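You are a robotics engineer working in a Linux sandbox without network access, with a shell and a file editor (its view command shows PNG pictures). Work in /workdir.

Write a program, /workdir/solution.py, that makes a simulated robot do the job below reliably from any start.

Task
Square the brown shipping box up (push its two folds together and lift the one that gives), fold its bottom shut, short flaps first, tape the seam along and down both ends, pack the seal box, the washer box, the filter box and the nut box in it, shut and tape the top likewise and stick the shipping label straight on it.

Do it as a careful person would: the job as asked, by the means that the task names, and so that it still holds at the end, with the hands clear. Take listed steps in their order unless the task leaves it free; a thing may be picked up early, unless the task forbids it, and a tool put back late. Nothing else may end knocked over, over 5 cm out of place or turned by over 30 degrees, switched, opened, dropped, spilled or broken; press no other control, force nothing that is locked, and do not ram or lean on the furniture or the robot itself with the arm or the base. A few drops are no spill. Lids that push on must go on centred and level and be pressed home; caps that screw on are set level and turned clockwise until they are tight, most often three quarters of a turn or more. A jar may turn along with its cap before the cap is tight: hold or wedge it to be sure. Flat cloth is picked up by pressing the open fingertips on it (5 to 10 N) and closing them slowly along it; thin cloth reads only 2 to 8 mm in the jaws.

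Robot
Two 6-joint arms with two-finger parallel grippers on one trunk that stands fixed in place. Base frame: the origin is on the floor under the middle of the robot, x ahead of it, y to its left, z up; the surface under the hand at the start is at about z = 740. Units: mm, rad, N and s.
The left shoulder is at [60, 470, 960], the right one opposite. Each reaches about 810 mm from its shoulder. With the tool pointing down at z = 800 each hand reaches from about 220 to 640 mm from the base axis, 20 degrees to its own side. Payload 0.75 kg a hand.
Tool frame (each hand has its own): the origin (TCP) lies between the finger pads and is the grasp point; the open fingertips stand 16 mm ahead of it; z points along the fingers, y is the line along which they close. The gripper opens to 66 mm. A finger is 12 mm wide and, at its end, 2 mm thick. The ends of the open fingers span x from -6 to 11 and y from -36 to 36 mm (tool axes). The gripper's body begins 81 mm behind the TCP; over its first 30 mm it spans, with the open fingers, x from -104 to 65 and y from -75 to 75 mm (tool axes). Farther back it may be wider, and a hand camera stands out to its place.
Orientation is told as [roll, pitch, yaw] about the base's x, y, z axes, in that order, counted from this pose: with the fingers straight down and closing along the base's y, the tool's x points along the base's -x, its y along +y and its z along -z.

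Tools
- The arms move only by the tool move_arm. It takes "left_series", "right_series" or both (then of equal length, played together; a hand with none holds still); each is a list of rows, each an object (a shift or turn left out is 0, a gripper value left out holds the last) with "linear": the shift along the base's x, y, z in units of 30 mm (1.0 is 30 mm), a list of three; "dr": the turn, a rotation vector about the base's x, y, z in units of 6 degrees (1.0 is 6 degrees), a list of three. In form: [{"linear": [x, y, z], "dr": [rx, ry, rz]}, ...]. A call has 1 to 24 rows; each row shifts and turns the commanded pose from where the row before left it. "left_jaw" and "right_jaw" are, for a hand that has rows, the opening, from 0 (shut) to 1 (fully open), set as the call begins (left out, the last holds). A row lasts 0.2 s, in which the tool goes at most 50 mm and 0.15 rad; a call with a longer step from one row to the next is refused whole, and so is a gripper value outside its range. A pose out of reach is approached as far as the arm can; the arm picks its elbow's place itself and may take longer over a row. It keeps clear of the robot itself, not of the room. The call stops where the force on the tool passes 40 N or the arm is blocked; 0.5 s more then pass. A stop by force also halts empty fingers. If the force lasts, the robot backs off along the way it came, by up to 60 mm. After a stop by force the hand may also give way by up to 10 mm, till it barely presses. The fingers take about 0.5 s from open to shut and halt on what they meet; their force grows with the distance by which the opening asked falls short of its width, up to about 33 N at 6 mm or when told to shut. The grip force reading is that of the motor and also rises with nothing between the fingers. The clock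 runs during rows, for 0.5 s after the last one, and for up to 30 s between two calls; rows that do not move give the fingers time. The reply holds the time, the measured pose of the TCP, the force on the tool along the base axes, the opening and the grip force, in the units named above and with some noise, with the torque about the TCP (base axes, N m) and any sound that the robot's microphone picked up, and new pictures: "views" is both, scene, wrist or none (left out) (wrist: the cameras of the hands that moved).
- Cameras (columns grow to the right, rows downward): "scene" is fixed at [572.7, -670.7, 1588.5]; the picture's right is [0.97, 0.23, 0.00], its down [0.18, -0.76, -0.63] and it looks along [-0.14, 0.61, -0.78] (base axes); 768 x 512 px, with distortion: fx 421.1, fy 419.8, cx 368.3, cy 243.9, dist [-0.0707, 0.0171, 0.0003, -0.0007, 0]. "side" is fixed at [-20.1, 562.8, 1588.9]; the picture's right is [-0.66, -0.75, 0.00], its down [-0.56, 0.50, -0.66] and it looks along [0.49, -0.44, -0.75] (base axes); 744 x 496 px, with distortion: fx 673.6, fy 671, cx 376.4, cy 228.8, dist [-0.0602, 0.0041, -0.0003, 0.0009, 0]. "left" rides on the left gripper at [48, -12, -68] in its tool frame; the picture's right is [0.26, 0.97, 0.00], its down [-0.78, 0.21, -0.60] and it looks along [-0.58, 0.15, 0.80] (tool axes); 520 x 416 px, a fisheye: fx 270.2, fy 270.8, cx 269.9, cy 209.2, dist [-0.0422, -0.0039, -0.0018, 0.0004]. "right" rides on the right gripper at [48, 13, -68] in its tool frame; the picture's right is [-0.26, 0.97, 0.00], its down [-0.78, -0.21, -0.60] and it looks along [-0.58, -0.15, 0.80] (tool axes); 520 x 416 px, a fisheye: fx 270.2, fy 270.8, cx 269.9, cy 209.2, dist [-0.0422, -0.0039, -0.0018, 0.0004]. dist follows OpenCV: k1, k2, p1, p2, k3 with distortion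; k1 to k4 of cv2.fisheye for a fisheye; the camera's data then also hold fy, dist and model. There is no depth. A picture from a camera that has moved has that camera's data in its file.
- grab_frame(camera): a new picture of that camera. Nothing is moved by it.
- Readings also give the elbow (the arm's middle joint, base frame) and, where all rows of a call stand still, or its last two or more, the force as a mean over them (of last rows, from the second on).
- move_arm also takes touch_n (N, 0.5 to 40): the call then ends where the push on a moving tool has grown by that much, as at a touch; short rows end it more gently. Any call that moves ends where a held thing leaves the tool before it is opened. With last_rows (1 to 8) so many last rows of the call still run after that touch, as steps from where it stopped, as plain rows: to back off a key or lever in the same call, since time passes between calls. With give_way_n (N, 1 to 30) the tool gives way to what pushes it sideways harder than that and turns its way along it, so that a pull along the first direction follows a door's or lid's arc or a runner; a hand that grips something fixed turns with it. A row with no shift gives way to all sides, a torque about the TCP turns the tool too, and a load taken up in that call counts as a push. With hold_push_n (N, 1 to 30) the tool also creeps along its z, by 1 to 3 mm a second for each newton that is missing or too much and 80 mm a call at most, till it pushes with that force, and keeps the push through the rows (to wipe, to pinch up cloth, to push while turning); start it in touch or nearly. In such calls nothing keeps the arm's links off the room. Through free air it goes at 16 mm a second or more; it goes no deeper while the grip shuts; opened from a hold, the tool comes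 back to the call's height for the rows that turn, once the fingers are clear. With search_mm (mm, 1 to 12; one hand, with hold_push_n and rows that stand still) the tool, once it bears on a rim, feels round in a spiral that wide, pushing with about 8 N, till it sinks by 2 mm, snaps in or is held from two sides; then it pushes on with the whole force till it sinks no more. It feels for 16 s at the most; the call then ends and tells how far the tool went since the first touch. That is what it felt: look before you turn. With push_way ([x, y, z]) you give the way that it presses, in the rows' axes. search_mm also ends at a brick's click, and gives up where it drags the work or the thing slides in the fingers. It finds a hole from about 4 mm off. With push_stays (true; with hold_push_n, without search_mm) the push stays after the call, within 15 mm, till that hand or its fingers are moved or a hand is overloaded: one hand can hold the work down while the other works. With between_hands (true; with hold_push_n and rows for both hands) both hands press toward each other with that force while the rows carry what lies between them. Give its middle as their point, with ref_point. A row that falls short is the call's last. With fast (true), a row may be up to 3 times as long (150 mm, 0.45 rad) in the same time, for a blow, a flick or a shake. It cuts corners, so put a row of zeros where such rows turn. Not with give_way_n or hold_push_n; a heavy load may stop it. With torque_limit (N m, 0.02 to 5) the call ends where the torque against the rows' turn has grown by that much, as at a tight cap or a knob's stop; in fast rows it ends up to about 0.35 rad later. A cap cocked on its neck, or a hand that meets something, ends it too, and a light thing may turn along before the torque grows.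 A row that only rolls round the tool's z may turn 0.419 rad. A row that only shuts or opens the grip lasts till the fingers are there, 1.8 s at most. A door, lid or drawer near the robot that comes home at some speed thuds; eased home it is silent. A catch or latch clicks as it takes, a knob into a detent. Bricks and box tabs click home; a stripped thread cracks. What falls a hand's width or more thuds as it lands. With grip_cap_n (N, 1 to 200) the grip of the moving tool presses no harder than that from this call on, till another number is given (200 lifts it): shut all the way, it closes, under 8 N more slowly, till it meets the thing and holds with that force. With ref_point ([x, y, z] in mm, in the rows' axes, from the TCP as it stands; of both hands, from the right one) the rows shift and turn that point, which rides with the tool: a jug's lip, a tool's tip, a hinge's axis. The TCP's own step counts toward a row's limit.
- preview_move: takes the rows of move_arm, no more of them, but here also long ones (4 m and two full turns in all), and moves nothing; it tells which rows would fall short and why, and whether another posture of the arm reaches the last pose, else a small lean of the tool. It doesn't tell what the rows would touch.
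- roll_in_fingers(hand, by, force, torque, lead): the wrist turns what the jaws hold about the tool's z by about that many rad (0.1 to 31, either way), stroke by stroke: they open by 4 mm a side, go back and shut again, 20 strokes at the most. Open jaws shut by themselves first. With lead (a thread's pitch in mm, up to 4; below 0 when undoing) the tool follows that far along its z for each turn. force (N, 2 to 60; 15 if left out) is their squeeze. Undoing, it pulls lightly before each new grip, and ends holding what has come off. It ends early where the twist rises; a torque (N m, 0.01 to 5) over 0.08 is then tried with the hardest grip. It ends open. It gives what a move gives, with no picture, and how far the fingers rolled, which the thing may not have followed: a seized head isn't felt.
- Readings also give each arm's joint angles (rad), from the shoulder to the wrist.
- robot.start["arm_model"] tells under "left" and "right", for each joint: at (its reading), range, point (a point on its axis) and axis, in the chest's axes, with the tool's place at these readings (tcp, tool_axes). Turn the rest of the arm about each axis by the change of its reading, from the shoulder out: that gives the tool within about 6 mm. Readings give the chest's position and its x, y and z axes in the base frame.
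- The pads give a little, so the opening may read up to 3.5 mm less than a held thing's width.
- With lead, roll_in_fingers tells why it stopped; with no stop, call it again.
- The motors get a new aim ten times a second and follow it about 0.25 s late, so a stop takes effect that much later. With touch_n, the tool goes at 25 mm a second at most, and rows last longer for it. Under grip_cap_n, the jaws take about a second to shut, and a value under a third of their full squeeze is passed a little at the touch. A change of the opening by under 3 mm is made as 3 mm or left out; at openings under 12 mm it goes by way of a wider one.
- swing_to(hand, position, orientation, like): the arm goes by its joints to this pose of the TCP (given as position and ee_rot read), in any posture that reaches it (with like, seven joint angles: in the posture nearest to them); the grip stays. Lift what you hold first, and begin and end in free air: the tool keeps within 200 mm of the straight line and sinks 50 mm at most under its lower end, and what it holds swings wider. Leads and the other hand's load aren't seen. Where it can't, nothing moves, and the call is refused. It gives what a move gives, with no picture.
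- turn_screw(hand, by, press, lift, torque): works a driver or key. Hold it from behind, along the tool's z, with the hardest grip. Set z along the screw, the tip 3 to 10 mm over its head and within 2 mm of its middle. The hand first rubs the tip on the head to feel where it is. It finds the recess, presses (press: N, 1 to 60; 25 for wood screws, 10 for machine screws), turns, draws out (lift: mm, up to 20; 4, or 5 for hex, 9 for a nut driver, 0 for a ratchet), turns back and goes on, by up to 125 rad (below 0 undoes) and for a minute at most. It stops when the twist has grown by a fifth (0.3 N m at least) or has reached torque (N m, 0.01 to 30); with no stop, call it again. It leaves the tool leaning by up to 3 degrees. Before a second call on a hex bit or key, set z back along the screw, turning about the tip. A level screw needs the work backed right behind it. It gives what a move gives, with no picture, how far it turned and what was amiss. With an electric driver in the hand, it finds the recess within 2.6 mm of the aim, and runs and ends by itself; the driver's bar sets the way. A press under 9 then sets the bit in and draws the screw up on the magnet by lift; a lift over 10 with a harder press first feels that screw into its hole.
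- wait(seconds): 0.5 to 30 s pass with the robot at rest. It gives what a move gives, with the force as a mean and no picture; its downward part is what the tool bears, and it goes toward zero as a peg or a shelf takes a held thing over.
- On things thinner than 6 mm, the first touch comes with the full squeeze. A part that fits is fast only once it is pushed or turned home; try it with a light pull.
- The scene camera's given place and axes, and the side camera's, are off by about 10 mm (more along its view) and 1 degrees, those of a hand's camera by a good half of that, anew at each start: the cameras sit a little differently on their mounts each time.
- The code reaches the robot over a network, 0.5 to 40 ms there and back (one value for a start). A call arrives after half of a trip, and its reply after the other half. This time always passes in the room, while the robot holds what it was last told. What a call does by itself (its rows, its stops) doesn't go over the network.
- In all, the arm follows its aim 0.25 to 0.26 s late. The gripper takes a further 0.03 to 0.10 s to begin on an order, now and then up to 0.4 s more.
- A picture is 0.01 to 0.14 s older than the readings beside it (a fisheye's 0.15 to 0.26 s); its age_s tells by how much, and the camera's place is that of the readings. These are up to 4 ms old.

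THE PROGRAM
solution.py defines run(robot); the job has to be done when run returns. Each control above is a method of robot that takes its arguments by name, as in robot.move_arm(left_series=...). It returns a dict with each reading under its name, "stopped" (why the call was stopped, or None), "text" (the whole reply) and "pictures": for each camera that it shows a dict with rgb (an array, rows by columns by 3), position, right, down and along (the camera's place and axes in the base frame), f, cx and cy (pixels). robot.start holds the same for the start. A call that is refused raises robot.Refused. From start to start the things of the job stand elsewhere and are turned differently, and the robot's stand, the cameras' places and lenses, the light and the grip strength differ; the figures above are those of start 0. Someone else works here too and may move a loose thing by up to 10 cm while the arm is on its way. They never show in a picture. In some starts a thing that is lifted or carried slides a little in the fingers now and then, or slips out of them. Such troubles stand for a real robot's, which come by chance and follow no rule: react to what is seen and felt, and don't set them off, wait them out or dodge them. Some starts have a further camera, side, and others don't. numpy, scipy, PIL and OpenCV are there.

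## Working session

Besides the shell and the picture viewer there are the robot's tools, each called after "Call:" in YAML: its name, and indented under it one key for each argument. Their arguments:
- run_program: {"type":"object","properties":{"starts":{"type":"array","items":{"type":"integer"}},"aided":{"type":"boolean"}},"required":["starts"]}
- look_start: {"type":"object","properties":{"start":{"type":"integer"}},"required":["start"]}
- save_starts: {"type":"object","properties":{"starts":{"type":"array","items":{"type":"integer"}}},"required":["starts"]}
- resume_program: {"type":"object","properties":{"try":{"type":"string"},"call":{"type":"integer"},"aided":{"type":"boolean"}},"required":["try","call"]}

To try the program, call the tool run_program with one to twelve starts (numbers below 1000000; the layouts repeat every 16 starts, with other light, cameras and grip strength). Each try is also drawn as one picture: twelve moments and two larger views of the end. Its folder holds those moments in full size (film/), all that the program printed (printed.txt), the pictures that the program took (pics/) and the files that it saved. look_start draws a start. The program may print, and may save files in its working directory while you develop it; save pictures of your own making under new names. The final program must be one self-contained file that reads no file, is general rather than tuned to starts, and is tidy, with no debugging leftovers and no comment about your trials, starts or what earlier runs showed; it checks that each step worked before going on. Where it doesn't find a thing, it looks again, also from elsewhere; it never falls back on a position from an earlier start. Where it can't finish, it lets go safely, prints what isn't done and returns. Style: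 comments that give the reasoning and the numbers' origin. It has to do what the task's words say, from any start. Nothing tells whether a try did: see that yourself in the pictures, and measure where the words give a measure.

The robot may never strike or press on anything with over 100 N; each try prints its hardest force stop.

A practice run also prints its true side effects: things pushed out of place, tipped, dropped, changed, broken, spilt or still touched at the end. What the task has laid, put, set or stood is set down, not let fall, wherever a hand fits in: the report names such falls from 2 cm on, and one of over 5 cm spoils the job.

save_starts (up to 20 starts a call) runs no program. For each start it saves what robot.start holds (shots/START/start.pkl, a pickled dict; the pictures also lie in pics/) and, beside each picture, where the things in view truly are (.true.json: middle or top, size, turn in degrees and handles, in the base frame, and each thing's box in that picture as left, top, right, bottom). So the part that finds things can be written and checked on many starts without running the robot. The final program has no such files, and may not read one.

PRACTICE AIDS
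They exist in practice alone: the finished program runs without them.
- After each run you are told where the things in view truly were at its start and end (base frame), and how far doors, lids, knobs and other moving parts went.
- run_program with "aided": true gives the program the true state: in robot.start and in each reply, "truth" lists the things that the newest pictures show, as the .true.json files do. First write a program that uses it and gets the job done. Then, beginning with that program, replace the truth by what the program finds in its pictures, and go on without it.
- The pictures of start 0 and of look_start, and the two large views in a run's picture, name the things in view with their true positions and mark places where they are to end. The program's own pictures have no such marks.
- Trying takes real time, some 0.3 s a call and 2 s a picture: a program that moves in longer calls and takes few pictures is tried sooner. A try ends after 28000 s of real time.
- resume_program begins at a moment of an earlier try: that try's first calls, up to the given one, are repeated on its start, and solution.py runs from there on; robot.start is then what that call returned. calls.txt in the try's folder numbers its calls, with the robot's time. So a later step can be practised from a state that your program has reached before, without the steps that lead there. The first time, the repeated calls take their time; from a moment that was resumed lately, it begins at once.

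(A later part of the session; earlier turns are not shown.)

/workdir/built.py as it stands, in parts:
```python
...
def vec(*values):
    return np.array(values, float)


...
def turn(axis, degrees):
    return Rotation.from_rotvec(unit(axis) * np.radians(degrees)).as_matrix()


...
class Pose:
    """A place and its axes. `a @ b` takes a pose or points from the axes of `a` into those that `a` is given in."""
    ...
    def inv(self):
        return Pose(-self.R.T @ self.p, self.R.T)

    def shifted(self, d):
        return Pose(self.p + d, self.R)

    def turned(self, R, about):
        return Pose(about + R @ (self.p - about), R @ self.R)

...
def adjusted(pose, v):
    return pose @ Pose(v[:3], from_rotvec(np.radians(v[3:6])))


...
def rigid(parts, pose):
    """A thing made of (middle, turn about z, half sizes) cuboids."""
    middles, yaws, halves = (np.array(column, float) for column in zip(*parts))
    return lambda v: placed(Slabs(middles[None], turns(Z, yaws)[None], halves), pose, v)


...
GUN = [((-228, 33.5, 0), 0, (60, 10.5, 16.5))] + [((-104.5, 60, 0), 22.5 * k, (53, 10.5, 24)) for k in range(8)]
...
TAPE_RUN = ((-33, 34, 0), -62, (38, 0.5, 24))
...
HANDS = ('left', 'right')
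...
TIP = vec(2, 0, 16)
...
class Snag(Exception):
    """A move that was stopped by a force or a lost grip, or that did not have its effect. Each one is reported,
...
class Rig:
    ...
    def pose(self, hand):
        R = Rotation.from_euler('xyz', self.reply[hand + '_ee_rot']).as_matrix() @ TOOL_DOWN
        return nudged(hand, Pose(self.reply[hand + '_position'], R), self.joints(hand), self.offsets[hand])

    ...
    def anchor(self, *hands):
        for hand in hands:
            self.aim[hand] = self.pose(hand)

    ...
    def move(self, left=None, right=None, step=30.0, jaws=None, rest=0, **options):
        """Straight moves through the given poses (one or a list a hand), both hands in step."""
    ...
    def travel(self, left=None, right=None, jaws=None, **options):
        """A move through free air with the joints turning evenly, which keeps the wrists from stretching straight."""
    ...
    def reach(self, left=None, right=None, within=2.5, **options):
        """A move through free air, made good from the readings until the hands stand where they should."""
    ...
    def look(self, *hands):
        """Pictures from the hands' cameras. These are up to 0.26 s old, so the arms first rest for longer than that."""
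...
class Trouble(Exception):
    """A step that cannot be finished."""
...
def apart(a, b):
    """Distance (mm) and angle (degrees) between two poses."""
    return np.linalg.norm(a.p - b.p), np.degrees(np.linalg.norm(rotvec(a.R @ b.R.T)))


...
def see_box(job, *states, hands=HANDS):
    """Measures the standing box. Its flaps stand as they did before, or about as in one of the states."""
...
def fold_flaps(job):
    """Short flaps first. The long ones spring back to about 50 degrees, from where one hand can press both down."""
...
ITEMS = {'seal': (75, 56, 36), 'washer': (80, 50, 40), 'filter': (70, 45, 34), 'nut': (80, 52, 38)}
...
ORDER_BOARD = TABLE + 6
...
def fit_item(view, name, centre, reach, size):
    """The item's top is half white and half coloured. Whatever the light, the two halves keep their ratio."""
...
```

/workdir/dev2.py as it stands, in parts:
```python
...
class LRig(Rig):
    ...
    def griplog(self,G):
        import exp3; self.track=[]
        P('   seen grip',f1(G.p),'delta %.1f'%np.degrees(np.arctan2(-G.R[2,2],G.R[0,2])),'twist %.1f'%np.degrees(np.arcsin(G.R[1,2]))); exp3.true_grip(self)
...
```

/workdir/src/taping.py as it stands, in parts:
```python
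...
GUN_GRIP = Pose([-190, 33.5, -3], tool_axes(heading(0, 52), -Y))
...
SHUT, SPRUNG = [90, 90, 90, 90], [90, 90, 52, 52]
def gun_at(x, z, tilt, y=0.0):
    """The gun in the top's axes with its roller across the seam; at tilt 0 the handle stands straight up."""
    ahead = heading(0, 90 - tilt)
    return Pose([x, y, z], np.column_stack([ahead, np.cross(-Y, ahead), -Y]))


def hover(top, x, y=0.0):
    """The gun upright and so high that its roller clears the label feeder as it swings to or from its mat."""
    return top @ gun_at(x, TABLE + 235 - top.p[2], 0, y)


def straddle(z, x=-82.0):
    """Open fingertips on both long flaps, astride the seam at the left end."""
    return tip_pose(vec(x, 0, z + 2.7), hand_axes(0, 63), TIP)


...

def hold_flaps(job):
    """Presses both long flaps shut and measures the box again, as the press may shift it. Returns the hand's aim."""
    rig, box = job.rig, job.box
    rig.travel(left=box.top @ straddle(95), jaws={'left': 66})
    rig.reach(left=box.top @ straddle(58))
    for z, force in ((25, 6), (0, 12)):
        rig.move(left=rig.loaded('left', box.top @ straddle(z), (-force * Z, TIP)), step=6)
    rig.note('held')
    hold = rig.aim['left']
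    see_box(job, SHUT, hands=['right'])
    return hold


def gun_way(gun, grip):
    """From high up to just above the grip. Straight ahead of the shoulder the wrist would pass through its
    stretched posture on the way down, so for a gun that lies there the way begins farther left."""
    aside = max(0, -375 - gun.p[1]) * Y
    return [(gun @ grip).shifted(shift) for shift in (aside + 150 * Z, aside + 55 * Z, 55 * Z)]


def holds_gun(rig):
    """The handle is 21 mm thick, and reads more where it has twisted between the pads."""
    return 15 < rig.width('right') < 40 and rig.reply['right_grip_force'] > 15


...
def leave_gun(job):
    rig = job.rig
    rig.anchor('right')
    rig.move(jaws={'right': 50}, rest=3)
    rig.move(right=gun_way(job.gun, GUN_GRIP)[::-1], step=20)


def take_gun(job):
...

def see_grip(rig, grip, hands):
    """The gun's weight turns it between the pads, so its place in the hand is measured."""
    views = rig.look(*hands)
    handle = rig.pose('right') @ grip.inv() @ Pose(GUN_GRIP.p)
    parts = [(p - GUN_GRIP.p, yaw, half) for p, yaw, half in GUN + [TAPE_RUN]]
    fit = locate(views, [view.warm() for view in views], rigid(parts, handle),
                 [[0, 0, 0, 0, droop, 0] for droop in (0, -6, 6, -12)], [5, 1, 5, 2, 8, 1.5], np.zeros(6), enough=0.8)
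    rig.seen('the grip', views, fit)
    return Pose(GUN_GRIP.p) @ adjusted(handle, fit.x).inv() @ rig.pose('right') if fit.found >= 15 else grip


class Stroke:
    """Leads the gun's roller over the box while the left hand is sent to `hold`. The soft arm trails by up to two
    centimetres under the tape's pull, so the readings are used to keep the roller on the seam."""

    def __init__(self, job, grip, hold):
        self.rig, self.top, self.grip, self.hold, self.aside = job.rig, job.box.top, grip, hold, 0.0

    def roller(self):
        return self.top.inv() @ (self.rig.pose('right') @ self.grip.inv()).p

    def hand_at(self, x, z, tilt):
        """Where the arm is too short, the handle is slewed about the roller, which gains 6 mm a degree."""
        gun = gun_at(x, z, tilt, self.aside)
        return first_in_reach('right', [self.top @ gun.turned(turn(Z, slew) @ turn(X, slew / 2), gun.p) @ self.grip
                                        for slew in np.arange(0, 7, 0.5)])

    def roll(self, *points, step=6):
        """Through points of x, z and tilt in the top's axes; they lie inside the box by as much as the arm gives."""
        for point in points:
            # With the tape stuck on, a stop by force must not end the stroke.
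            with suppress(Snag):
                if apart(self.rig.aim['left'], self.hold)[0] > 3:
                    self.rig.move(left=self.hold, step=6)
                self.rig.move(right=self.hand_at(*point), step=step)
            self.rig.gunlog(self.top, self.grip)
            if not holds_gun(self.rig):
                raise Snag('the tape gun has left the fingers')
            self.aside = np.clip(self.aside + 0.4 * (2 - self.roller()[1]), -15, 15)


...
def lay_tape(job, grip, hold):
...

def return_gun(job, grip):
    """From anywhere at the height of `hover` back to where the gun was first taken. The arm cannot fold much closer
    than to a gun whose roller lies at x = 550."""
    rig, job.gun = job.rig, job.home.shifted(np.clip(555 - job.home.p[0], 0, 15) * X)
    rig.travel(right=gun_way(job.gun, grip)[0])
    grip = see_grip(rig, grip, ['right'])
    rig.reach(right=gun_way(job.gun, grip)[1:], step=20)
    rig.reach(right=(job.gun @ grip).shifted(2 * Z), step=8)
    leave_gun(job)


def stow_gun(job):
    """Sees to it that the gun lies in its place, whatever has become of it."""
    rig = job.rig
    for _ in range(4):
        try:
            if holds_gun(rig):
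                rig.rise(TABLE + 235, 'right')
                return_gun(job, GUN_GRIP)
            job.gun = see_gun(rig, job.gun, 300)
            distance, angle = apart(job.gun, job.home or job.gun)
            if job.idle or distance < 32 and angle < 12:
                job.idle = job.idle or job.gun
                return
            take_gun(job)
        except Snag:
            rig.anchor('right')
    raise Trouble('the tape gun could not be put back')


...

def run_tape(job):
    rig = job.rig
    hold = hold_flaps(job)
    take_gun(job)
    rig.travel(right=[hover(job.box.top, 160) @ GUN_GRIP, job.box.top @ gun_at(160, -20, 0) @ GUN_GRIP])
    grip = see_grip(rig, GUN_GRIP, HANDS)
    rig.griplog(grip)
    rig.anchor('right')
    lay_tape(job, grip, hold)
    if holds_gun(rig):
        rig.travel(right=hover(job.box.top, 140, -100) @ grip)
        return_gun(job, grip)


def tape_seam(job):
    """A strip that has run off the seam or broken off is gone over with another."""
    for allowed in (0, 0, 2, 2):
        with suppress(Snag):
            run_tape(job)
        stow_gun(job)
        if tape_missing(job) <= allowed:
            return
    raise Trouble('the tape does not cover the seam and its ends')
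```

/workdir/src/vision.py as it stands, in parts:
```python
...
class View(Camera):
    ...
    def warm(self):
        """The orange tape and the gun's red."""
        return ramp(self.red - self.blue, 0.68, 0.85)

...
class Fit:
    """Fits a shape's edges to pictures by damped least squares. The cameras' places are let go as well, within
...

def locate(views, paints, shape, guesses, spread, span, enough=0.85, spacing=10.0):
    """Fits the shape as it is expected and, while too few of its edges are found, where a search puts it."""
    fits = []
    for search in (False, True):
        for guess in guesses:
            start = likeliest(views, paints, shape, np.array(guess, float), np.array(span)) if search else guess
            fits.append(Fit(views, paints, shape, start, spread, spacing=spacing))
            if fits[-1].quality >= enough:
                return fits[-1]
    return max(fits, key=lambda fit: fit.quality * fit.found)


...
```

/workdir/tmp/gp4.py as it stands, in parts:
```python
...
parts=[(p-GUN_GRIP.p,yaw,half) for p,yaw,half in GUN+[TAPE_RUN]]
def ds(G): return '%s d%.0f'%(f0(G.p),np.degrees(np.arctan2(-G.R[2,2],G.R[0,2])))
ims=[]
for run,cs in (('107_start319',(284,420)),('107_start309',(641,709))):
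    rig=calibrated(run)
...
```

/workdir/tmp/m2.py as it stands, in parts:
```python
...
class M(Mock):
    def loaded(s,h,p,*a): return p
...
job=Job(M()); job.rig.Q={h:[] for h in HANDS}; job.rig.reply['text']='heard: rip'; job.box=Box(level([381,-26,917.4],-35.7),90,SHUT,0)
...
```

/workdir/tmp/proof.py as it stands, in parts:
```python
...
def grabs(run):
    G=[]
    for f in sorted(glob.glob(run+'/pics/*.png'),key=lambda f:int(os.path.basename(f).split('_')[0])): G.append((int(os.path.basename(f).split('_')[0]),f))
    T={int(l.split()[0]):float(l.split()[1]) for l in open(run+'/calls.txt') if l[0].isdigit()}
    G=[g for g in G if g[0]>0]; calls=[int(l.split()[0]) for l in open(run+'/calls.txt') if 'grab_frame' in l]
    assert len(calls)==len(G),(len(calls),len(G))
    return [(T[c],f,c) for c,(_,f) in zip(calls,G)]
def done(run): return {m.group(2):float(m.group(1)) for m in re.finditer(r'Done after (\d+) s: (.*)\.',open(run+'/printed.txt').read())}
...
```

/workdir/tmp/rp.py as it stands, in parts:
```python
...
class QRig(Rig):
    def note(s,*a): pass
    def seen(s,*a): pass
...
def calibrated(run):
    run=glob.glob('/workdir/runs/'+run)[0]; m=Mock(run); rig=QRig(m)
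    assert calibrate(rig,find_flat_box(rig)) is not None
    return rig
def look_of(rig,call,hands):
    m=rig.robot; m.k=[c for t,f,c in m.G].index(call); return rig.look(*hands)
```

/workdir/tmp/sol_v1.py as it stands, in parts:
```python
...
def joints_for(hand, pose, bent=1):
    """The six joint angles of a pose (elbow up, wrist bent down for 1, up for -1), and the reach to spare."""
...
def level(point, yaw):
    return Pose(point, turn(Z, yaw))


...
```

```bash
cd /workdir && python3 - <<'E'
import re
p='src/taping.py'; s=open(p).read()
old=s[s.index('def hold_flaps(job):'):s.index('def gun_way(gun, grip):')]
new='''def press_flaps(job):
    """Presses both long flaps shut and measures the box again. Returns the left hand's aim."""
    rig, top = job.rig, job.box.top
    rig.travel(left=top @ straddle(95), jaws={'left': 66})
    rig.reach(left=top @ straddle(58))
    for z, force in ((25, 6), (0, 12)):
        rig.move(left=rig.loaded('left', top @ straddle(z), (-force * Z, TIP)), step=6)
    rig.note('held')
    hold = rig.aim['left']
    # The fingers lap the half open flaps by 12 mm, so in a box that is farther off than that one of them is in the gap.
    if np.any(np.greater(apart(see_box(job, SHUT, hands=['right']).top, top), (12, 4))):
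        raise Snag('the box has moved under the fingers')
    return hold


def hold_flaps(job):
    for _ in range(4):
        with suppress(Snag):
            return press_flaps(job)
        see_box(job, SPRUNG)
        fold_flaps(job)
    raise Trouble('the long flaps could not be held shut')


'''
s=s.replace(old,new)
old=s[s.index('def see_grip(rig, grip, hands):'):s.index('class Stroke:')]
new='''def see_grip(rig, grip, hands):
    """The hand's pose in the axes of the gun that it holds, or None if the gun's outline is not found. Its weight turns
    the gun between the pads by up to 15 degrees, and by more if it also slides out towards the fingertips."""
    views = rig.look(*hands)
    handle = rig.pose('right') @ grip.inv() @ Pose(GUN_GRIP.p)
    shape = rigid([(p - GUN_GRIP.p, yaw, half) for p, yaw, half in GUN + [TAPE_RUN]], handle)
    sags = ((0, 0), (0, -7), (0, 7), (0, 14), (8, 10), (8, 19), (15, 15), (15, 24), (22, 20), (22, 28))
    paints = [view.warm() for view in views]
    fit = best_of(Fit(views, paints, shape, [0, 0, -slide, 0, droop, 0], [5, 1, 5, 2, 8, 1.5]) for slide, droop in sags)
    rig.seen('the grip', views, fit)
    return Pose(GUN_GRIP.p) @ adjusted(handle, fit.x).inv() @ rig.pose('right') if fit.found >= 5 + 10 * len(views) else None


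'''
s=s.replace(old,new)
s=s.replace('''    grip = see_grip(rig, grip, ['right'])
    rig.reach(right=gun_way''','''    grip = see_grip(rig, grip, ['right']) or grip
    # At a dip under 35 degrees the gripper would touch the table; a gun that hangs lower is turned back by landing.
    grip = grip.turned(turn(Y, max(0, 35 + np.degrees(np.arcsin(grip.R[2, 2])))), grip @ TIP)
    rig.reach(right=gun_way''')
old=s[s.index('def run_tape(job):'):s.index('def tape_seam(job):')]
new='''def bring_gun(job):
    """To the box's right end; returns the grip. A gun that has slid until the pads hold less than half of its 33 mm
    high handle would not stand the stroke, and is put down and taken afresh."""
    rig, top = job.rig, job.box.top
    for _ in range(3):
        take_gun(job)
        rig.travel(right=[hover(top, 160) @ GUN_GRIP, top @ gun_at(160, -20, 0) @ GUN_GRIP])
        grip = see_grip(rig, GUN_GRIP, HANDS)
        if grip and grip.p[2] < 11:
            rig.anchor('right')
            return grip
        rig.travel(right=hover(top, 160) @ GUN_GRIP)
        if holds_gun(rig):
            return_gun(job, grip or GUN_GRIP)
    raise Snag('the tape gun does not stay in the fingers')


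def run_tape(job):
    hold = hold_flaps(job)
    grip = bring_gun(job)
    job.rig.griplog(grip)
    lay_tape(job, grip, hold)
    if holds_gun(job.rig):
        job.rig.travel(right=hover(job.box.top, 140, -100) @ grip)
        return_gun(job, grip)


'''
s=s.replace(old,new)
open(p,'w').write(s)
p='src/vision.py'; s=open(p).read()
s=s.replace('''def locate(views,''','''def best_of(fits):
    return max(fits, key=lambda fit: fit.quality * fit.found)


def locate(views,''').replace('''                return fits[-1]
    return max(fits, key=lambda fit: fit.quality * fit.found)''','''                return fits[-1]
    return best_of(fits)''')
open(p,'w').write(s)
E
cat build; git status 2>/dev/null | head -3; sed -n 1,200p tmp/m2.py | head -60
```

```text
#!/usr/bin/env python3
"""joins src/*.py into one file without the practice logging"""
import re,sys
order='geo vision shapes motion boxwork seeing squaring closing taping turning goods packing labelling main'.split()
head=open('/workdir/src/head.txt').read(); parts=[]
for m in order:
    L=[l for l in open('/workdir/src/%s.py'%m).read().split('\n') if not re.match(r'(from|import) ',l)
       and not re.search(r'rig\.(note|seen|gunlog|griplog|packed)\(|# dev$',l)]
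    parts.append('\n'.join(L).strip('\n'))
out=sys.argv[1] if len(sys.argv)>1 else '/workdir/built.py'
open(out,'w').write(head+'\n\n'+'\n\n\n'.join(parts)+'\n'); compile(open(out).read(),out,'exec'); print(out,len(open(out).readlines()),'lines')
import sys
sys.path.insert(0,'/workdir'); sys.path.insert(0,'/workdir/tmp')
from mock import *
class M(Mock):
    def loaded(s,h,p,*a): return p
    def rolled(s,f): return ''
    def play(self,paths,jaws=None,**o):
        for h,p in paths.items():
            Q=np.degrees([joints_for(h,x)[0] for x in p]); self.Q[h]+=list(Q)
        Mock.play(self,paths,jaws,**o)
for a,b in (((385,-30,-32,0),(367,-2,-32,1)),((360,-5,-25,1),(385,25,-32,2))):
    r=M(); r.Q={h:[] for h in HANDS}; quarter_turn(r,vec(*a),vec(*b)); print(r.worst,*[(f0(np.min(r.Q[h],0)),f0(np.max(r.Q[h],0))) for h in HANDS])
job=Job(M()); job.rig.Q={h:[] for h in HANDS}; job.rig.reply['text']='heard: rip'; job.box=Box(level([381,-26,917.4],-35.7),90,SHUT,0)
G=Pose([-196,33.7,-2],tool_axes(heading(0,37.5),-Y)); job.rig.aim['right']=job.box.top@gun_at(160,-20,0)@G
hold=job.rig.aim['left']=job.box.top@straddle(-20)
lay_tape(job,G,hold); print(job.rig.worst)
job.rig.aim['left']=level([660,300,773],0)@ITEM_GRIP; set_down(job.rig,level([385,25,844],-32)@slot_pose('filter')@ITEM_GRIP)
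```

```bash
cd /workdir && python3 - <<'E'
p='src/taping.py'; s=open(p).read()
old=s[s.index('def return_gun(job, grip):'):s.index('def stow_gun(job):')]
new='''def landing_way(gun, grip):
    """At a dip under 35 degrees the gripper would touch the table; a gun that hangs lower turns back as it lands."""
    grip = grip.turned(turn(Y, max(0, 35 + np.degrees(np.arcsin(grip.R[2, 2])))), grip @ TIP)
    return gun_way(gun, grip) + [(gun @ grip).shifted(2 * Z)]


def return_gun(job, grip):
    """From anywhere at the height of `hover` back to where the gun was first taken. The arm cannot fold much closer
    than to a gun whose roller lies at x = 550."""
    rig, job.gun = job.rig, job.home.shifted(np.clip(555 - job.home.p[0], 0, 15) * X)
    rig.travel(right=landing_way(job.gun, grip)[0])
    way = landing_way(job.gun, see_grip(rig, grip, ['right']) or grip)
    rig.reach(right=way[1:3], step=20)
    rig.reach(right=way[3], step=8)
    leave_gun(job)


'''
s=s.replace(old,new); open(p,'w').write(s)
E
./build && python3 tmp/unused.py; for s in 310 313 317; do cat runs/107_start$s/printed.txt | cut -c1-150; done
cat > tmp/sl.py <<'E'
import sys
sys.path.insert(0,'/workdir/tmp')
from rp import *
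for run in ('107_start310','107_start313','107_start317'):
    rig=calibrated(run); R='/workdir/runs/'+run; G,D=grabs(R),done(R)
    cs=[(t,f,c) for t,f,c in G if D['turn the box over']<t<D['pack the four small boxes']]
    allc=[c for t,f,c in cs]
    for t,f,c in cs:
        if 'left' in os.path.basename(f) and c+1 not in allc:
            v=look_of(rig,c,['left'])[0]
            if v.pose.p[2]>1000:
                out=[]
                for n in ITEMS:
                    s=fit_item(v,n,vec(490,380,ORDER_BOARD+ITEMS[n][2]),300,ITEMS[n])
                    if s.quality>0.7: out.append('%s %s'%(n,f0(s.x)))
                print(run[-3:],c,t,out)
E
./py tmp/sl.py
```

```text
/workdir/built.py 2188 lines
unused top ['run']
dup []
Pose unused [] []
Camera unused [] []
View unused [] []
Slabs unused [] []
Wire unused [] []
Fit unused [] []
Snag unused [] []
Rig unused [] []
Trouble unused [] []
Box unused [] []
Stroke unused [] []
Sighting unused [] []
Job unused [] []
outline unused {'spacing', 'margin'} missing set() shadows set()
long []
Done after 28 s: find the box and the tape gun.
Done after 175 s: square the box up.
Done after 204 s: stand it bottom up.
Done after 316 s: fold the bottom shut.
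Done after 440 s: tape the bottom.
Done after 511 s: turn the box over.
Snag: stopped in row 4 (left hand): the held thing left the tool; the commanded pose is now the measured one.
Done after 737 s: pack the four small boxes.
Done after 861 s: fold the top shut.
Done after 991 s: tape the top.
Done after 1108 s: stick the label on.
Done after 28 s: find the box and the tape gun.
Done after 160 s: square the box up.
Done after 188 s: stand it bottom up.
Done after 283 s: fold the bottom shut.
Done after 410 s: tape the bottom.
Done after 482 s: turn the box over.
Snag: stopped in row 4 (left hand): the held thing left the tool; the commanded pose is now the measured one.
Done after 711 s: pack the four small boxes.
Done after 836 s: fold the top shut.
Done after 964 s: tape the top.
Done after 1076 s: stick the label on.
Done after 27 s: find the box and the tape gun.
Done after 151 s: square the box up.
Done after 177 s: stand it bottom up.
Done after 286 s: fold the bottom shut.
Done after 409 s: tape the bottom.
Done after 478 s: turn the box over.
Snag: stopped in row 4 (left hand): the held thing left the tool; the commanded pose is now the measured one.
Done after 693 s: pack the four small boxes.
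Done after 813 s: fold the top shut.
Done after 939 s: tape the top.
Done after 1046 s: stick the label on.
310 353 535.2 ['seal [538 562 782 -171]', 'washer [543 461 786 180]', 'filter [408 554 780 -177]', 'nut [414 454 784 -174]']
310 393 581.7 ['washer [543 461 786 -179]', 'filter [408 553 780 -177]', 'nut [417 454 785 -173]']
310 430 624.4 ['filter [408 554 780 -177]', 'nut [414 454 784 -174]']
310 465 666.9 ['nut [414 454 784 -174]']
310 491 696.4 ['nut [414 454 784 -172]']
313 336 506.2 ['seal [618 391 783 -153]', 'washer [660 301 786 -160]', 'filter [500 337 780 -157]', 'nut [542 251 784 -155]']
313 373 551.4 ['washer [661 301 786 -159]', 'filter [503 333 780 -155]', 'nut [542 251 784 -155]']
313 409 593.1 ['filter [503 332 780 -155]', 'nut [543 251 784 -155]']
313 446 639.2 ['nut [542 251 784 -155]']
313 475 672.7 ['nut [542 250 784 -154]']
317 335 501.5 ['washer [399 349 786 4]', 'filter [544 270 780 0]', 'nut [529 369 784 11]']
317 338 504.7 ['seal [412 255 782 10]', 'washer [398 355 786 5]', 'filter [542 273 780 7]', 'nut [527 374 784 12]']
317 374 547.8 ['washer [399 353 785 6]', 'filter [543 270 780 0]', 'nut [528 372 784 11]']
317 406 584.9 ['filter [543 267 780 7]', 'nut [529 371 784 12]']
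317 440 626.1 ['nut [528 372 784 11]']
317 467 657.1 ['nut [527 371 784 8]']
```

```bash
cd /workdir && grep -l "left the tool" runs/*/log.txt | while read f; do echo $f; grep -B3 -A1 "STOP.*left the" $f | cut -c1-170; done; for s in 310 313 317; do echo; grep -n -B3 -A2 -i "stop\|left the" runs/107_start$s/calls.txt | head -12; done
```

```text
runs/052_start4/log.txt
   >> stopped in row 9 (left hand): the force on the tool passed its limit at 40 N (the readings are from after the stop); the commanded pose is now the measured one
grip l t592 [521 390 867] e [1.7 5.2 1.2] 0.4 F [-1 2 6] w29.3 q5 0.77
   >> stops so far: 6, the hardest at 51 N
   STOP stopped in row 4 (left hand): the held thing left the tool; the commanded pose is now the measured one
up l t593 [497 391 930] e [0.0 0.0 0.0] 0.0 F [-1 2 0] w12.5 q5 1.09
runs/054_start4/log.txt
   >> stops so far: 2, the hardest at 49 N
   truebox [371.8 -24.0 792.1] L [0.9, -0.44, 0.0] az -26.3 H [-0.0, 0.0, 1.0] n 10 res 0.9 sh 90 bb=90 rb=90 bt=-44 ft=-45 lt=29 rt=76
   truebox [323.8 -11.7 808.5] L [0.91, -0.38, 0.15] az -22.4 H [-0.13, 0.07, 0.99] n 10 res 0.6 sh 90 bb=90 fb=90 lb=90 bt=-44 ft=-45 lt=-32 rt=76
   STOP stopped in row 4 (right hand): the held thing left the tool; the commanded pose is now the measured one
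pinched l @[-15 102 26] e[0 0 0] F[2 -0 0] r @[-48 -136 17] e[0 0 0] F[-1 0 1]
runs/097_start167/log.txt
  see#29 the tape gun q0.76 n64 [0 -0 -0 0 0 0] | 
  see#30 the tape gun q0.62 n43 [0 2 0 0 0 -0] | [426 -241 775] y1.0 t0
   HEARD stopped in row 5 (right hand): the held thing left the tool; the commanded pose is now the measured one
   STOP ('grasp_gun', 64) stopped in row 5 (right hand): the held thing left the tool; the comma {'right': '[47 12 137 -87 24 -58]'}
  see#31 the tape gun q0.76 n65 [-15 -16 0 0 0 1] | 
runs/099_start167/log.txt
  see#10 the tape gun q0.76 n65 [-0 0 0 0 0 0] | 
  see#11 the tape gun q0.65 n44 [1 2 0 0 0 -0] | [420 -241 775] y3.0 t0
   HEARD stopped in row 5 (right hand): the held thing left the tool; the commanded pose is now the measured one
   STOP ('grasp_gun', 65) stopped in row 5 (right hand): the held thing left the tool; the comma {'right': '[47 11 138 -88 23 -58]'}
  see#12 the tape gun q0.79 n67 [-14 -17 0 0 0 0] | 
runs/102_start196/log.txt
  see#64 the label q1.00 n88 [448 -451 821 0] | [450 -450 821] y-90.0 t0
  see#65 the label q1.00 n52 [447 -451 821 1] | [450 -450 821] y-90.0 t0
   HEARD stopped in row 16 (right hand): the held thing left the tool; the commanded pose is now the measured one
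   STOP ('lay_label', 72) stopped in row 16 (right hand): the held thing left the tool; the comm {'left': '[59 37 38 -1 103 17]', 'right': '[54 21 118 -81 58 -98]'}
  see#66 the box q0.88 n218 [-0 0 0 -0 0 -0 88 79 82 64 83] | [363 -45 792] y150.0 t90 c88 fb=90 bt=90 ft=90 lt=92 rt=90
runs/106_start208/log.txt
  see#22 the tape gun q0.75 n64 [-0 0 0 0 0 0] | 
  see#23 the tape gun q0.68 n46 [-1 -0 1 0 0 -1] | [410 -327 775] y-4.0 t0
   HEARD stopped in row 5 (right hand): the held thing left the tool; the commanded pose is now the measured one
   STOP ('grasp_gun', 70) stopped in row 5 (right hand): the held thing left the tool; the comma {'right': '[38 5 148 -101 23 -42]'}
  see#24 the tape gun q0.77 n65 [-2 1 0 0 0 -0] | 
runs/106_start220/log.txt
  see#56 the tape gun q0.78 n64 [-0 1 0 0 0 0] | 
  see#57 the tape gun q0.73 n44 [1 0 0 0 0 -0] | [417 -266 775] y1.0 t0
   HEARD stopped in row 5 (right hand): the held thing left the tool; the commanded pose is now the measured one
   STOP ('grasp_gun', 70) stopped in row 5 (right hand): the held thing left the tool; the comma {'right': '[46 9 141 -93 23 -52]'}
  see#58 the tape gun q0.80 n67 [-8 -3 0 0 0 2] | 
runs/106_start221/log.txt
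  see#37 the box q0.90 n125 [-0 0 -0 0 -0 0 88 0 -0 -46 -47] | [335 -46 792] y147.0 t90 c87 bb=90 bt=-48 ft=-49
   top [379.0 19.4 843.5] -32.7
   HEARD stopped in row 5 (left hand): the held thing left the tool; the commanded pose is now the measured one
   STOP ('set_down', 78) stopped in row 5 (left hand): the held thing left the tool; the comman {'left': '[26 -1 109 -10 62 27]'}
  see#38 the box q0.87 n219 [1 -1 -0 0 -0 -0 87 -0 0 -47 -49] | [335 -46 792] y147.0 t90 c87 fb=90 rb=90 bt=-48 ft=-49
runs/106_start223/log.txt
   top [378.6 9.1 842.8] -32.5
   HEARD heard: thud
   HEARD stopped in row 5 (left hand): the held thing left the tool; the commanded pose is now the measured one
   STOP ('set_down', 78) stopped in row 5 (left hand): the held thing left the tool; the comman {'left': '[36 25 72 -11 71 47]'}
  see#56 the box q0.91 n223 [-0 -1 0 0 -0 0 88 -1 3 -45 -47] | [342 -60 792] y147.0 t90 c87 fb=90 rb=90 bt=-50 ft=-47
```

```bash
cd /workdir && grep -A16 "=== stick_label" runs/102_start196/log.txt | cut -c1-190; tail -5 runs/102_start196/log.txt | cut -c1-190; sed -n 60,80p runs/102_start196/solution.py 2>/dev/null; ls runs/102_start196/film
```

```text
=== stick_label t917 n667
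  see#63 the box q0.88 n222 [1 -2 0 -0 0 -0 89 78 81 64 83] | [363 -45 792] y150.0 t90 c88 fb=90 bt=90 ft=90 lt=92 rt=90
   top [399.9 21.5 843.9] -29.6
  see#64 the label q1.00 n88 [448 -451 821 0] | [450 -450 821] y-90.0 t0
  see#65 the label q1.00 n52 [447 -451 821 1] | [450 -450 821] y-90.0 t0
   HEARD stopped in row 16 (right hand): the held thing left the tool; the commanded pose is now the measured one
   STOP ('lay_label', 72) stopped in row 16 (right hand): the held thing left the tool; the comm {'left': '[59 37 38 -1 103 17]', 'right': '[54 21 118 -81 58 -98]'}
  see#66 the box q0.88 n218 [-0 0 0 -0 0 -0 88 79 82 64 83] | [363 -45 792] y150.0 t90 c88 fb=90 bt=90 ft=90 lt=92 rt=90
   top [399.9 21.7 844.0] -29.6
  see#67 the label q0.00 n0 [331 91 844 -46] | [439 -346 813] y123.0 t16
   in box sea [18 -33 -80] y92 t5 was [-3 41 -77] y0 t0 fil [-47 -26 -80] y95 t0 nut [-4 -25 -43] y91 t1
  see#68 the box q0.88 n213 [0 -0 -0 -0 0 -0 89 78 82 63 83] | [363 -45 792] y150.0 t90 c88 fb=90 bt=90 ft=90 lt=92 rt=90
   top [399.9 21.5 844.0] -29.6
  see#69 the label q0.75 n36 [437 -354 821 39] | [439 -346 813] y123.0 t16
   STOP ('take_label', 31) stopped in row 2 (right hand): the force on the tool passed its limit  {'right': '[-25 44 100 58 100 -39]'}
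  see#70 the box q0.87 n217 [-0 -0 -0 0 0 0 89 79 82 64 84] | [363 -45 792] y150.0 t90 c88 fb=90 bt=90 ft=90 lt=92 rt=90
   top [399.6 21.3 843.9] -29.6
  see#79 the box q0.87 n215 [0 -0 0 -0 0 -0 89 79 82 64 83] | [363 -45 792] y150.0 t90 c88 fb=90 bt=90 ft=90 lt=92 rt=90
   top [399.8 21.1 843.6] -29.6
  see#80 the label q0.00 n0 [331 90 844 -38] | [439 -346 813] y122.0 t17
   in box sea [18 -33 -80] y92 t5 was [-3 41 -77] y0 t0 fil [-47 -26 -80] y95 t0 nut [-4 -25 -43] y91 t1
TROUBLE the label could not be laid on the box
00_0s.png
01_40s.png
02_71s.png
03_113s.png
04_182s.png
05_256s.png
06_353s.png
07_490s.png
08_674s.png
09_794s.png
10_928s.png
11_1039s.png
```

```bash
cd /workdir && cat > tmp/ut.py <<'E'
import sys
sys.path.insert(0,'/workdir/tmp')
from rp import *
def ds(G): return G and '%s d%.0f'%(f0(G.p),np.degrees(np.arctan2(-G.R[2,2],G.R[0,2])))
rig=calibrated('107_start319'); m=rig.robot; C=[c for t,f,c in m.G]
m.k=C.index(284); g=see_grip(rig,GUN_GRIP,HANDS); print(ds(g))
m.k=C.index(328); g2=see_grip(rig,g,['right']); print(ds(g2))
m.k=C.index(328); print(ds(see_grip(rig,GUN_GRIP,['right'])))
m.k=C.index(420); g3=see_grip(rig,GUN_GRIP,HANDS); print(ds(g3))
m.k=C.index(457); print(ds(see_grip(rig,g3,['right'])))
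m.k=C.index(256); print('no gun',ds(see_grip(rig,GUN_GRIP,HANDS)))
gun=level([590,-380,775],0)
for G in (g2,g3):
    print([ds(gun.inv()@p) for p in landing_way(gun,G)],[f0(np.degrees(joints_for('right',p)[0])) for p in landing_way(gun,G)])
E
./py tmp/ut.py; diff <(./build /dev/shm/x.py >/dev/null; cat /dev/shm/x.py) tmp/sol_v1.py | head -150
```

```text
[-195 34 18] d27
[-199 34 16] d26
[-200 34 14] d25
[-193 34 -4] d39
[-199 34 -2] d39
no gun None
['[-198 39 168] d35', '[-198 39 73] d35', '[-198 34 73] d35', '[-198 34 20] d35'] ['[38 -12 146 -94 30 -62]', '[38 10 150 -129 41 -19]', '[37 10 151 -131 41 -18]', '[37 24 150 -140 50 -5]']
['[-193 39 146] d39', '[-193 39 51] d39', '[-193 34 51] d39', '[-193 34 -2] d39'] ['[36 -8 145 -95 27 -60]', '[36 14 148 -132 38 -16]', '[35 14 149 -134 38 -16]', '[35 28 147 -143 47 -3]']
368,371d367
< def best_of(fits):
<     return max(fits, key=lambda fit: fit.quality * fit.found)
< 
< 
381c377
<     return best_of(fits)
---
>     return max(fits, key=lambda fit: fit.quality * fit.found)
1415,1419c1411,1415
< def press_flaps(job):
<     """Presses both long flaps shut and measures the box again. Returns the left hand's aim."""
<     rig, top = job.rig, job.box.top
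<     rig.travel(left=top @ straddle(95), jaws={'left': 66})
<     rig.reach(left=top @ straddle(58))
---
> def hold_flaps(job):
>     """Presses both long flaps shut and measures the box again, as the press may shift it. Returns the hand's aim."""
>     rig, box = job.rig, job.box
>     rig.travel(left=box.top @ straddle(95), jaws={'left': 66})
>     rig.reach(left=box.top @ straddle(58))
1421c1417
<         rig.move(left=rig.loaded('left', top @ straddle(z), (-force * Z, TIP)), step=6)
---
>         rig.move(left=rig.loaded('left', box.top @ straddle(z), (-force * Z, TIP)), step=6)
1423,1425c1419
<     # The fingers lap the half open flaps by 12 mm, so in a box that is farther off than that one of them is in the gap.
<     if np.any(np.greater(apart(see_box(job, SHUT, hands=['right']).top, top), (12, 4))):
<         raise Snag('the box has moved under the fingers')
---
>     see_box(job, SHUT, hands=['right'])
1429,1437d1422
< def hold_flaps(job):
<     for _ in range(4):
<         with suppress(Snag):
<             return press_flaps(job)
<         see_box(job, SPRUNG)
<         fold_flaps(job)
<     raise Trouble('the long flaps could not be held shut')
< 
< 
1491,1492c1476
<     """The hand's pose in the axes of the gun that it holds, or None if the gun's outline is not found. Its weight turns
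<     the gun between the pads by up to 15 degrees, and by more if it also slides out towards the fingertips."""
---
>     """The gun's weight turns it between the pads, so its place in the hand is measured."""
1495,1499c1479,1482
<     shape = rigid([(p - GUN_GRIP.p, yaw, half) for p, yaw, half in GUN + [TAPE_RUN]], handle)
<     sags = ((0, 0), (0, -7), (0, 7), (0, 14), (8, 10), (8, 19), (15, 15), (15, 24), (22, 20), (22, 28))
<     paints = [view.warm() for view in views]
<     fit = best_of(Fit(views, paints, shape, [0, 0, -slide, 0, droop, 0], [5, 1, 5, 2, 8, 1.5]) for slide, droop in sags)
<     return Pose(GUN_GRIP.p) @ adjusted(handle, fit.x).inv() @ rig.pose('right') if fit.found >= 5 + 10 * len(views) else None
---
>     parts = [(p - GUN_GRIP.p, yaw, half) for p, yaw, half in GUN + [TAPE_RUN]]
>     fit = locate(views, [view.warm() for view in views], rigid(parts, handle),
>                  [[0, 0, 0, 0, droop, 0] for droop in (0, -6, 6, -12)], [5, 1, 5, 2, 8, 1.5], np.zeros(6), enough=0.8)
>     return Pose(GUN_GRIP.p) @ adjusted(handle, fit.x).inv() @ rig.pose('right') if fit.found >= 15 else grip
1592,1597d1574
< def landing_way(gun, grip):
<     """At a dip under 35 degrees the gripper would touch the table; a gun that hangs lower turns back as it lands."""
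<     grip = grip.turned(turn(Y, max(0, 35 + np.degrees(np.arcsin(grip.R[2, 2])))), grip @ TIP)
<     return gun_way(gun, grip) + [(gun @ grip).shifted(2 * Z)]
< 
< 
1602,1605c1579,1582
<     rig.travel(right=landing_way(job.gun, grip)[0])
<     way = landing_way(job.gun, see_grip(rig, grip, ['right']) or grip)
<     rig.reach(right=way[1:3], step=20)
<     rig.reach(right=way[3], step=8)
---
>     rig.travel(right=gun_way(job.gun, grip)[0])
>     grip = see_grip(rig, grip, ['right'])
>     rig.reach(right=gun_way(job.gun, grip)[1:], step=20)
>     rig.reach(right=(job.gun @ grip).shifted(2 * Z), step=8)
1660,1676d1636
< def bring_gun(job):
<     """To the box's right end; returns the grip. A gun that has slid until the pads hold less than half of its 33 mm
<     high handle would not stand the stroke, and is put down and taken afresh."""
<     rig, top = job.rig, job.box.top
<     for _ in range(3):
<         take_gun(job)
<         rig.travel(right=[hover(top, 160) @ GUN_GRIP, top @ gun_at(160, -20, 0) @ GUN_GRIP])
<         grip = see_grip(rig, GUN_GRIP, HANDS)
<         if grip and grip.p[2] < 11:
<             rig.anchor('right')
<             return grip
<         rig.travel(right=hover(top, 160) @ GUN_GRIP)
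<         if holds_gun(rig):
<             return_gun(job, grip or GUN_GRIP)
<     raise Snag('the tape gun does not stay in the fingers')
< 
< 
1677a1638
>     rig = job.rig
1679c1640,1643
<     grip = bring_gun(job)
---
>     take_gun(job)
>     rig.travel(right=[hover(job.box.top, 160) @ GUN_GRIP, job.box.top @ gun_at(160, -20, 0) @ GUN_GRIP])
>     grip = see_grip(rig, GUN_GRIP, HANDS)
>     rig.anchor('right')
1681,1682c1645,1646
<     if holds_gun(job.rig):
<         job.rig.travel(right=hover(job.box.top, 140, -100) @ grip)
---
>     if holds_gun(rig):
>         rig.travel(right=hover(job.box.top, 140, -100) @ grip)
```

```bash
cd /workdir && ./build /workdir/solution.py && cp solution.py tmp/sol_v2.py
```

```text
/workdir/solution.py 2188 lines
```

Call:
run_program:
  starts: [319,309,404,408,410,411,400,402,405,412,414,415]

```text
start 319: the program ran to its end; ended at 1075 s after 790 calls; force stops 0; side effects: none; picture: runs/108_start319/film.png
truly, at the start (base frame, mm): brown shipping box middle [489.0, -34.0, 742.0], turned -106.0 degrees; seal box middle [621.0, 311.0, 764.0], turned -173.0 degrees; brown shipping box inside top [446.0, -22.0, 818.0], turned -106.0 degrees; washer box middle [629.0, 211.0, 766.0], turned -178.0 degrees; filter box middle [491.0, 300.0, 763.0], turned -176.0 degrees; nut box middle [499.0, 200.0, 765.0], turned -172.0 degrees; shipping label middle [486.0, -560.0, 821.0], turned -93.0 degrees; brown shipping box back bottom flap middle [363.0, -154.0, 751.0], turned to 0.0 degrees (shut 90.0, open 0.0); brown shipping box back wall middle [448.0, -178.0, 751.0], turned to 178.0 degrees (shut 90.0, open 0.0); wiping cloth middle [474.0, 590.0, 766.0], its own corners [[575.0, 555.0, 742.0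], [476.0, 585.0, 741.0], [346.0, 660.0, 741.0], [471.0, 551.0, 781.0]], 17% lying open; brown shipping box front bottom flap middle [404.0, -10.0, 742.0], turned to 0.0 degrees (shut 90.0, open 0.0); brown shipping box left bottom flap middle [417.0, 23.0, 748.0], turned to 0.0 degrees (shut 90.0, open 0.0); brown shipping box back top flap middle [534.0, -203.0, 751.0], turned to 0.0 degrees (shut 90.0, open 0.0); brown shipping box left wall middle [499.0, 0.0, 748.0], turned to 2.0 degrees (shut 90.0, open 0.0); brown shipping box front top flap middle [575.0, -58.0, 742.0], turned to 0.0 degrees (shut 90.0, open 0.0); brown shipping box left top flap middle [581.0, -24.0, 748.0], turned to 0.0 degrees (shut 90.0, open 0.0)
truly, at the end (base frame, mm): brown shipping box middle [366.0, -80.0, 792.0], turned 149.0 degrees; seal box middle [407.0, -57.0, 764.0], turned 62.0 degrees; brown shipping box inside top [405.0, -14.0, 748.0], turned 149.0 degrees; washer box middle [424.0, 20.0, 765.0], turned 149.0 degrees; filter box middle [359.0, -17.0, 764.0], turned 59.0 degrees; nut box middle [392.0, -38.0, 802.0], turned 63.0 degrees; shipping label middle [389.0, -41.0, 845.0], turned -118.0 degrees; red tape gun middle [454.0, -424.0, 775.0], turned -2.0 degrees; tape gun board middle [454.0, -493.0, 743.0], turned -93.0 degrees; label feeder middle [512.0, -561.0, 783.0], turned -93.0 degrees; wiping cloth middle [474.0, 590.0, 766.0], its own corners [[575.0, 555.0, 742.0], [476.0, 585.0, 741.0], [346.0, 660.0, 741.0], [471.0, 551.0, 781.0]], 17% lying open; brown shipping box front top flap middle [385.0, -47.0, 843.0], turned to 90.3 degrees (shut 90.0, open 0.0)
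truly, parts that move: brown shipping box back bottom flap turns from 90 (shut) to 0 (open) degrees: 0 at the start, -2.4 to 90.3 on the way, 90 at the end; brown shipping box back wall turns from 90 (shut) to 0 (open) degrees: 178 at the start, 45 to 178 on the way, 92.5 at the end; brown shipping box front bottom flap turns from 90 (shut) to 0 (open) degrees: 0 at the start, -2.3 to 90.3 on the way, 90 at the end; brown shipping box left bottom flap turns from 90 (shut) to 0 (open) degrees: 0 at the start, -0.6 to 148.4 on the way, 89.7 at the end; brown shipping box back top flap turns from 90 (shut) to 0 (open) degrees: 0 at the start, -89.8 to 90.3 on the way, 90.2 at the end; brown shipping box left wall turns from 90 (shut) to 0 (open) degrees: 2 at the start, 2 to 96.7 on the way, 87.5 at the end; brown shipping box front top flap turns from 90 (shut) to 0 (open) degrees: 0 at the start, -91.9 to 90.4 on the way, 90.3 at the end; brown shipping box left top flap turns from 90 (shut) to 0 (open) degrees: 0 at the start, 0 to 152.6 on the way, 91.4 at the end
Done after 28 s: find the box and the tape gun.
Done after 176 s: square the box up.
Done after 202 s: stand it bottom up.
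Done after 312 s: fold the bottom shut.
Done after 438 s: tape the bottom.
Done after 508 s: turn the box over.
Done after 705 s: pack the four small boxes.
Done after 827 s: fold the top shut.
Done after 960 s: tape the top.
Done after 1070 s: stick the label on.

start 309: the program ran to its end; ended at 1129 s after 807 calls; force stops 0; side effects: none; picture: runs/108_start309/film.png
truly, at the start (base frame, mm): brown shipping box middle [500.0, 34.0, 742.0], turned -88.0 degrees; seal box middle [602.0, 294.0, 764.0], turned 103.0 degrees; brown shipping box inside top [455.0, 32.0, 818.0], turned -88.0 degrees; washer box middle [504.0, 275.0, 766.0], turned 98.0 degrees; filter box middle [578.0, 421.0, 763.0], turned 100.0 degrees; nut box middle [480.0, 403.0, 765.0], turned 104.0 degrees; shipping label middle [486.0, -518.0, 821.0], turned -92.0 degrees; brown shipping box back bottom flap middle [416.0, -119.0, 751.0], turned to 0.0 degrees (shut 90.0, open 0.0); brown shipping box front bottom flap middle [411.0, 31.0, 742.0], turned to 0.0 degrees (shut 90.0, open 0.0); brown shipping box left bottom flap middle [414.0, 66.0, 748.0], turned to 0.0 degrees (shut 90.0, open 0.0); order board middle [542.0, 343.0, 743.0], turned 11.0 degrees; brown shipping box right bottom flap middle [421.0, -154.0, 744.0], turned to -0.0 degrees (shut 90.0, open 0.0); brown shipping box back wall middle [505.0, -116.0, 751.0], turned to 178.0 degrees (shut 90.0, open 0.0); brown shipping box left wall middle [499.0, 69.0, 748.0], turned to 2.0 degrees (shut 90.0, open 0.0); brown shipping box right wall middle [506.0, -151.0, 744.0], turned to 2.0 degrees (shut 90.0, open 0.0); brown shipping box left top flap middle [583.0, 72.0, 748.0], turned to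 0.0 degrees (shut 90.0, open 0.0)
truly, at the end (base frame, mm): brown shipping box middle [365.0, -74.0, 792.0], turned 151.0 degrees; seal box middle [406.0, -47.0, 764.0], turned 61.0 degrees; brown shipping box inside top [402.0, -6.0, 748.0], turned 151.0 degrees; washer box middle [421.0, 31.0, 767.0], turned 152.0 degrees; filter box middle [353.0, -16.0, 764.0], turned 62.0 degrees; nut box middle [393.0, -32.0, 799.0], turned 63.0 degrees; shipping label middle [389.0, -33.0, 845.0], turned -117.0 degrees; red tape gun middle [450.0, -385.0, 775.0], turned -3.0 degrees; tape gun board middle [454.0, -452.0, 743.0], turned -92.0 degrees; label feeder middle [512.0, -519.0, 783.0], turned -92.0 degrees; order board middle [542.0, 343.0, 743.0], turned 11.0 degrees; wiping cloth middle [474.0, 640.0, 766.0], its own corners [[574.0, 605.0, 742.0], [475.0, 635.0, 741.0], [346.0, 711.0, 741.0], [471.0, 601.0, 781.0]], 17% lying open; brown shipping box front top flap middle [383.0, -40.0, 843.0], turned to 90.3 degrees (shut 90.0, open 0.0)
truly, parts that move: brown shipping box back bottom flap turns from 90 (shut) to 0 (open) degrees: 0 at the start, -3 to 90.3 on the way, 90 at the end; brown shipping box front bottom flap turns from 90 (shut) to 0 (open) degrees: 0 at the start, -3.8 to 90.3 on the way, 90 at the end; brown shipping box left bottom flap turns from 90 (shut) to 0 (open) degrees: 0 at the start, 0 to 148.7 on the way, 89.7 at the end; brown shipping box right bottom flap turns from 90 (shut) to 0 (open) degrees: -0 at the start, -0 to 149.8 on the way, 89.7 at the end; brown shipping box back wall turns from 90 (shut) to 0 (open) degrees: 178 at the start, 45 to 178 on the way, 91.5 at the end; brown shipping box left wall turns from 90 (shut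) to 0 (open) degrees: 2 at the start, 2 to 135 on the way, 88.5 at the end; brown shipping box right wall turns from 90 (shut) to 0 (open) degrees: 2 at the start, 2 to 135 on the way, 88.5 at the end; brown shipping box left top flap turns from 90 (shut) to 0 (open) degrees: 0 at the start, 0 to 152.6 on the way, 91.4 at the end
Done after 28 s: find the box and the tape gun.
Done after 230 s: square the box up.
Done after 257 s: stand it bottom up.
Done after 370 s: fold the bottom shut.
Done after 493 s: tape the bottom.
Done after 563 s: turn the box over.
Done after 755 s: pack the four small boxes.
Done after 883 s: fold the top shut.
Done after 1013 s: tape the top.
Done after 1124 s: stick the label on.

start 404: the program ran to its end; ended at 1048 s after 746 calls; force stops 0; side effects: none; picture: runs/108_start404/film.png
truly, at the start (base frame, mm): brown shipping box middle [410.0, 50.0, 742.0], turned -90.0 degrees; seal box middle [631.0, 421.0, 764.0], turned 150.0 degrees; brown shipping box inside top [365.0, 50.0, 818.0], turned -90.0 degrees; washer box middle [579.0, 336.0, 766.0], turned 145.0 degrees; filter box middle [521.0, 489.0, 763.0], turned 147.0 degrees; nut box middle [468.0, 405.0, 765.0], turned 151.0 degrees; shipping label middle [450.0, -450.0, 821.0], turned -90.0 degrees; brown shipping box back bottom flap middle [321.0, -100.0, 751.0], turned to 0.0 degrees (shut 90.0, open 0.0); brown shipping box front bottom flap middle [321.0, 50.0, 742.0], turned to 0.0 degrees (shut 90.0, open 0.0); brown shipping box left wall middle [410.0, 85.0, 748.0], turned to 2.0 degrees (shut 90.0, open 0.0); brown shipping box left bottom flap middle [325.0, 85.0, 748.0], turned to 0.0 degrees (shut 90.0, open 0.0); brown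 shipping box back wall middle [410.0, -100.0, 751.0], turned to 178.0 degrees (shut 90.0, open 0.0); brown shipping box left top flap middle [495.0, 85.0, 748.0], turned to 0.0 degrees (shut 90.0, open 0.0); order board middle [554.0, 410.0, 743.0], turned 58.0 degrees; brown shipping box front top flap middle [499.0, 50.0, 742.0], turned to 0.0 degrees (shut 90.0, open 0.0); brown shipping box back top flap middle [499.0, -100.0, 751.0], turned to 0.0 degrees (shut 90.0, open 0.0)
truly, at the end (base frame, mm): brown shipping box middle [369.0, -47.0, 792.0], turned 151.0 degrees; seal box middle [412.0, -22.0, 764.0], turned 60.0 degrees; brown shipping box inside top [406.0, 20.0, 748.0], turned 151.0 degrees; washer box middle [427.0, 55.0, 765.0], turned 154.0 degrees; filter box middle [360.0, 13.0, 764.0], turned 62.0 degrees; nut box middle [397.0, -8.0, 799.0], turned 62.0 degrees; shipping label middle [392.0, -4.0, 845.0], turned -117.0 degrees; red tape gun middle [413.0, -314.0, 775.0], turned 0.0 degrees; label feeder middle [476.0, -450.0, 783.0], turned -90.0 degrees; tape gun board middle [415.0, -385.0, 743.0], turned -90.0 degrees; order board middle [554.0, 410.0, 743.0], turned 58.0 degrees; brown shipping box right top flap middle [341.0, 58.0, 839.0], turned to 90.0 degrees (shut 90.0, open 0.0); brown shipping box back top flap middle [422.0, 56.0, 843.0], turned to 90.2 degrees (shut 90.0, open 0.0)
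truly, parts that move: brown shipping box back bottom flap turns from 90 (shut) to 0 (open) degrees: 0 at the start, -2.8 to 90.3 on the way, 90 at the end; brown shipping box front bottom flap turns from 90 (shut) to 0 (open) degrees: 0 at the start, -3.4 to 90.3 on the way, 90 at the end; brown shipping box left wall turns from 90 (shut) to 0 (open) degrees: 2 at the start, 2 to 135 on the way, 88.5 at the end; brown shipping box left bottom flap turns from 90 (shut) to 0 (open) degrees: 0 at the start, -1.1 to 149.2 on the way, 89.7 at the end; brown shipping box back wall turns from 90 (shut) to 0 (open) degrees: 178 at the start, 45 to 178 on the way, 91.5 at the end; brown shipping box left top flap turns from 90 (shut) to 0 (open) degrees: 0 at the start, 0 to 153.3 on the way, 91.9 at the end; brown shipping box front top flap turns from 90 (shut) to 0 (open) degrees: 0 at the start, -92.2 to 90.4 on the way, 90.3 at the end; brown shipping box back top flap turns from 90 (shut) to 0 (open) degrees: 0 at the start, -90.3 to 90.3 on the way, 90.2 at the end
Done after 28 s: find the box and the tape gun.
Done after 159 s: square the box up.
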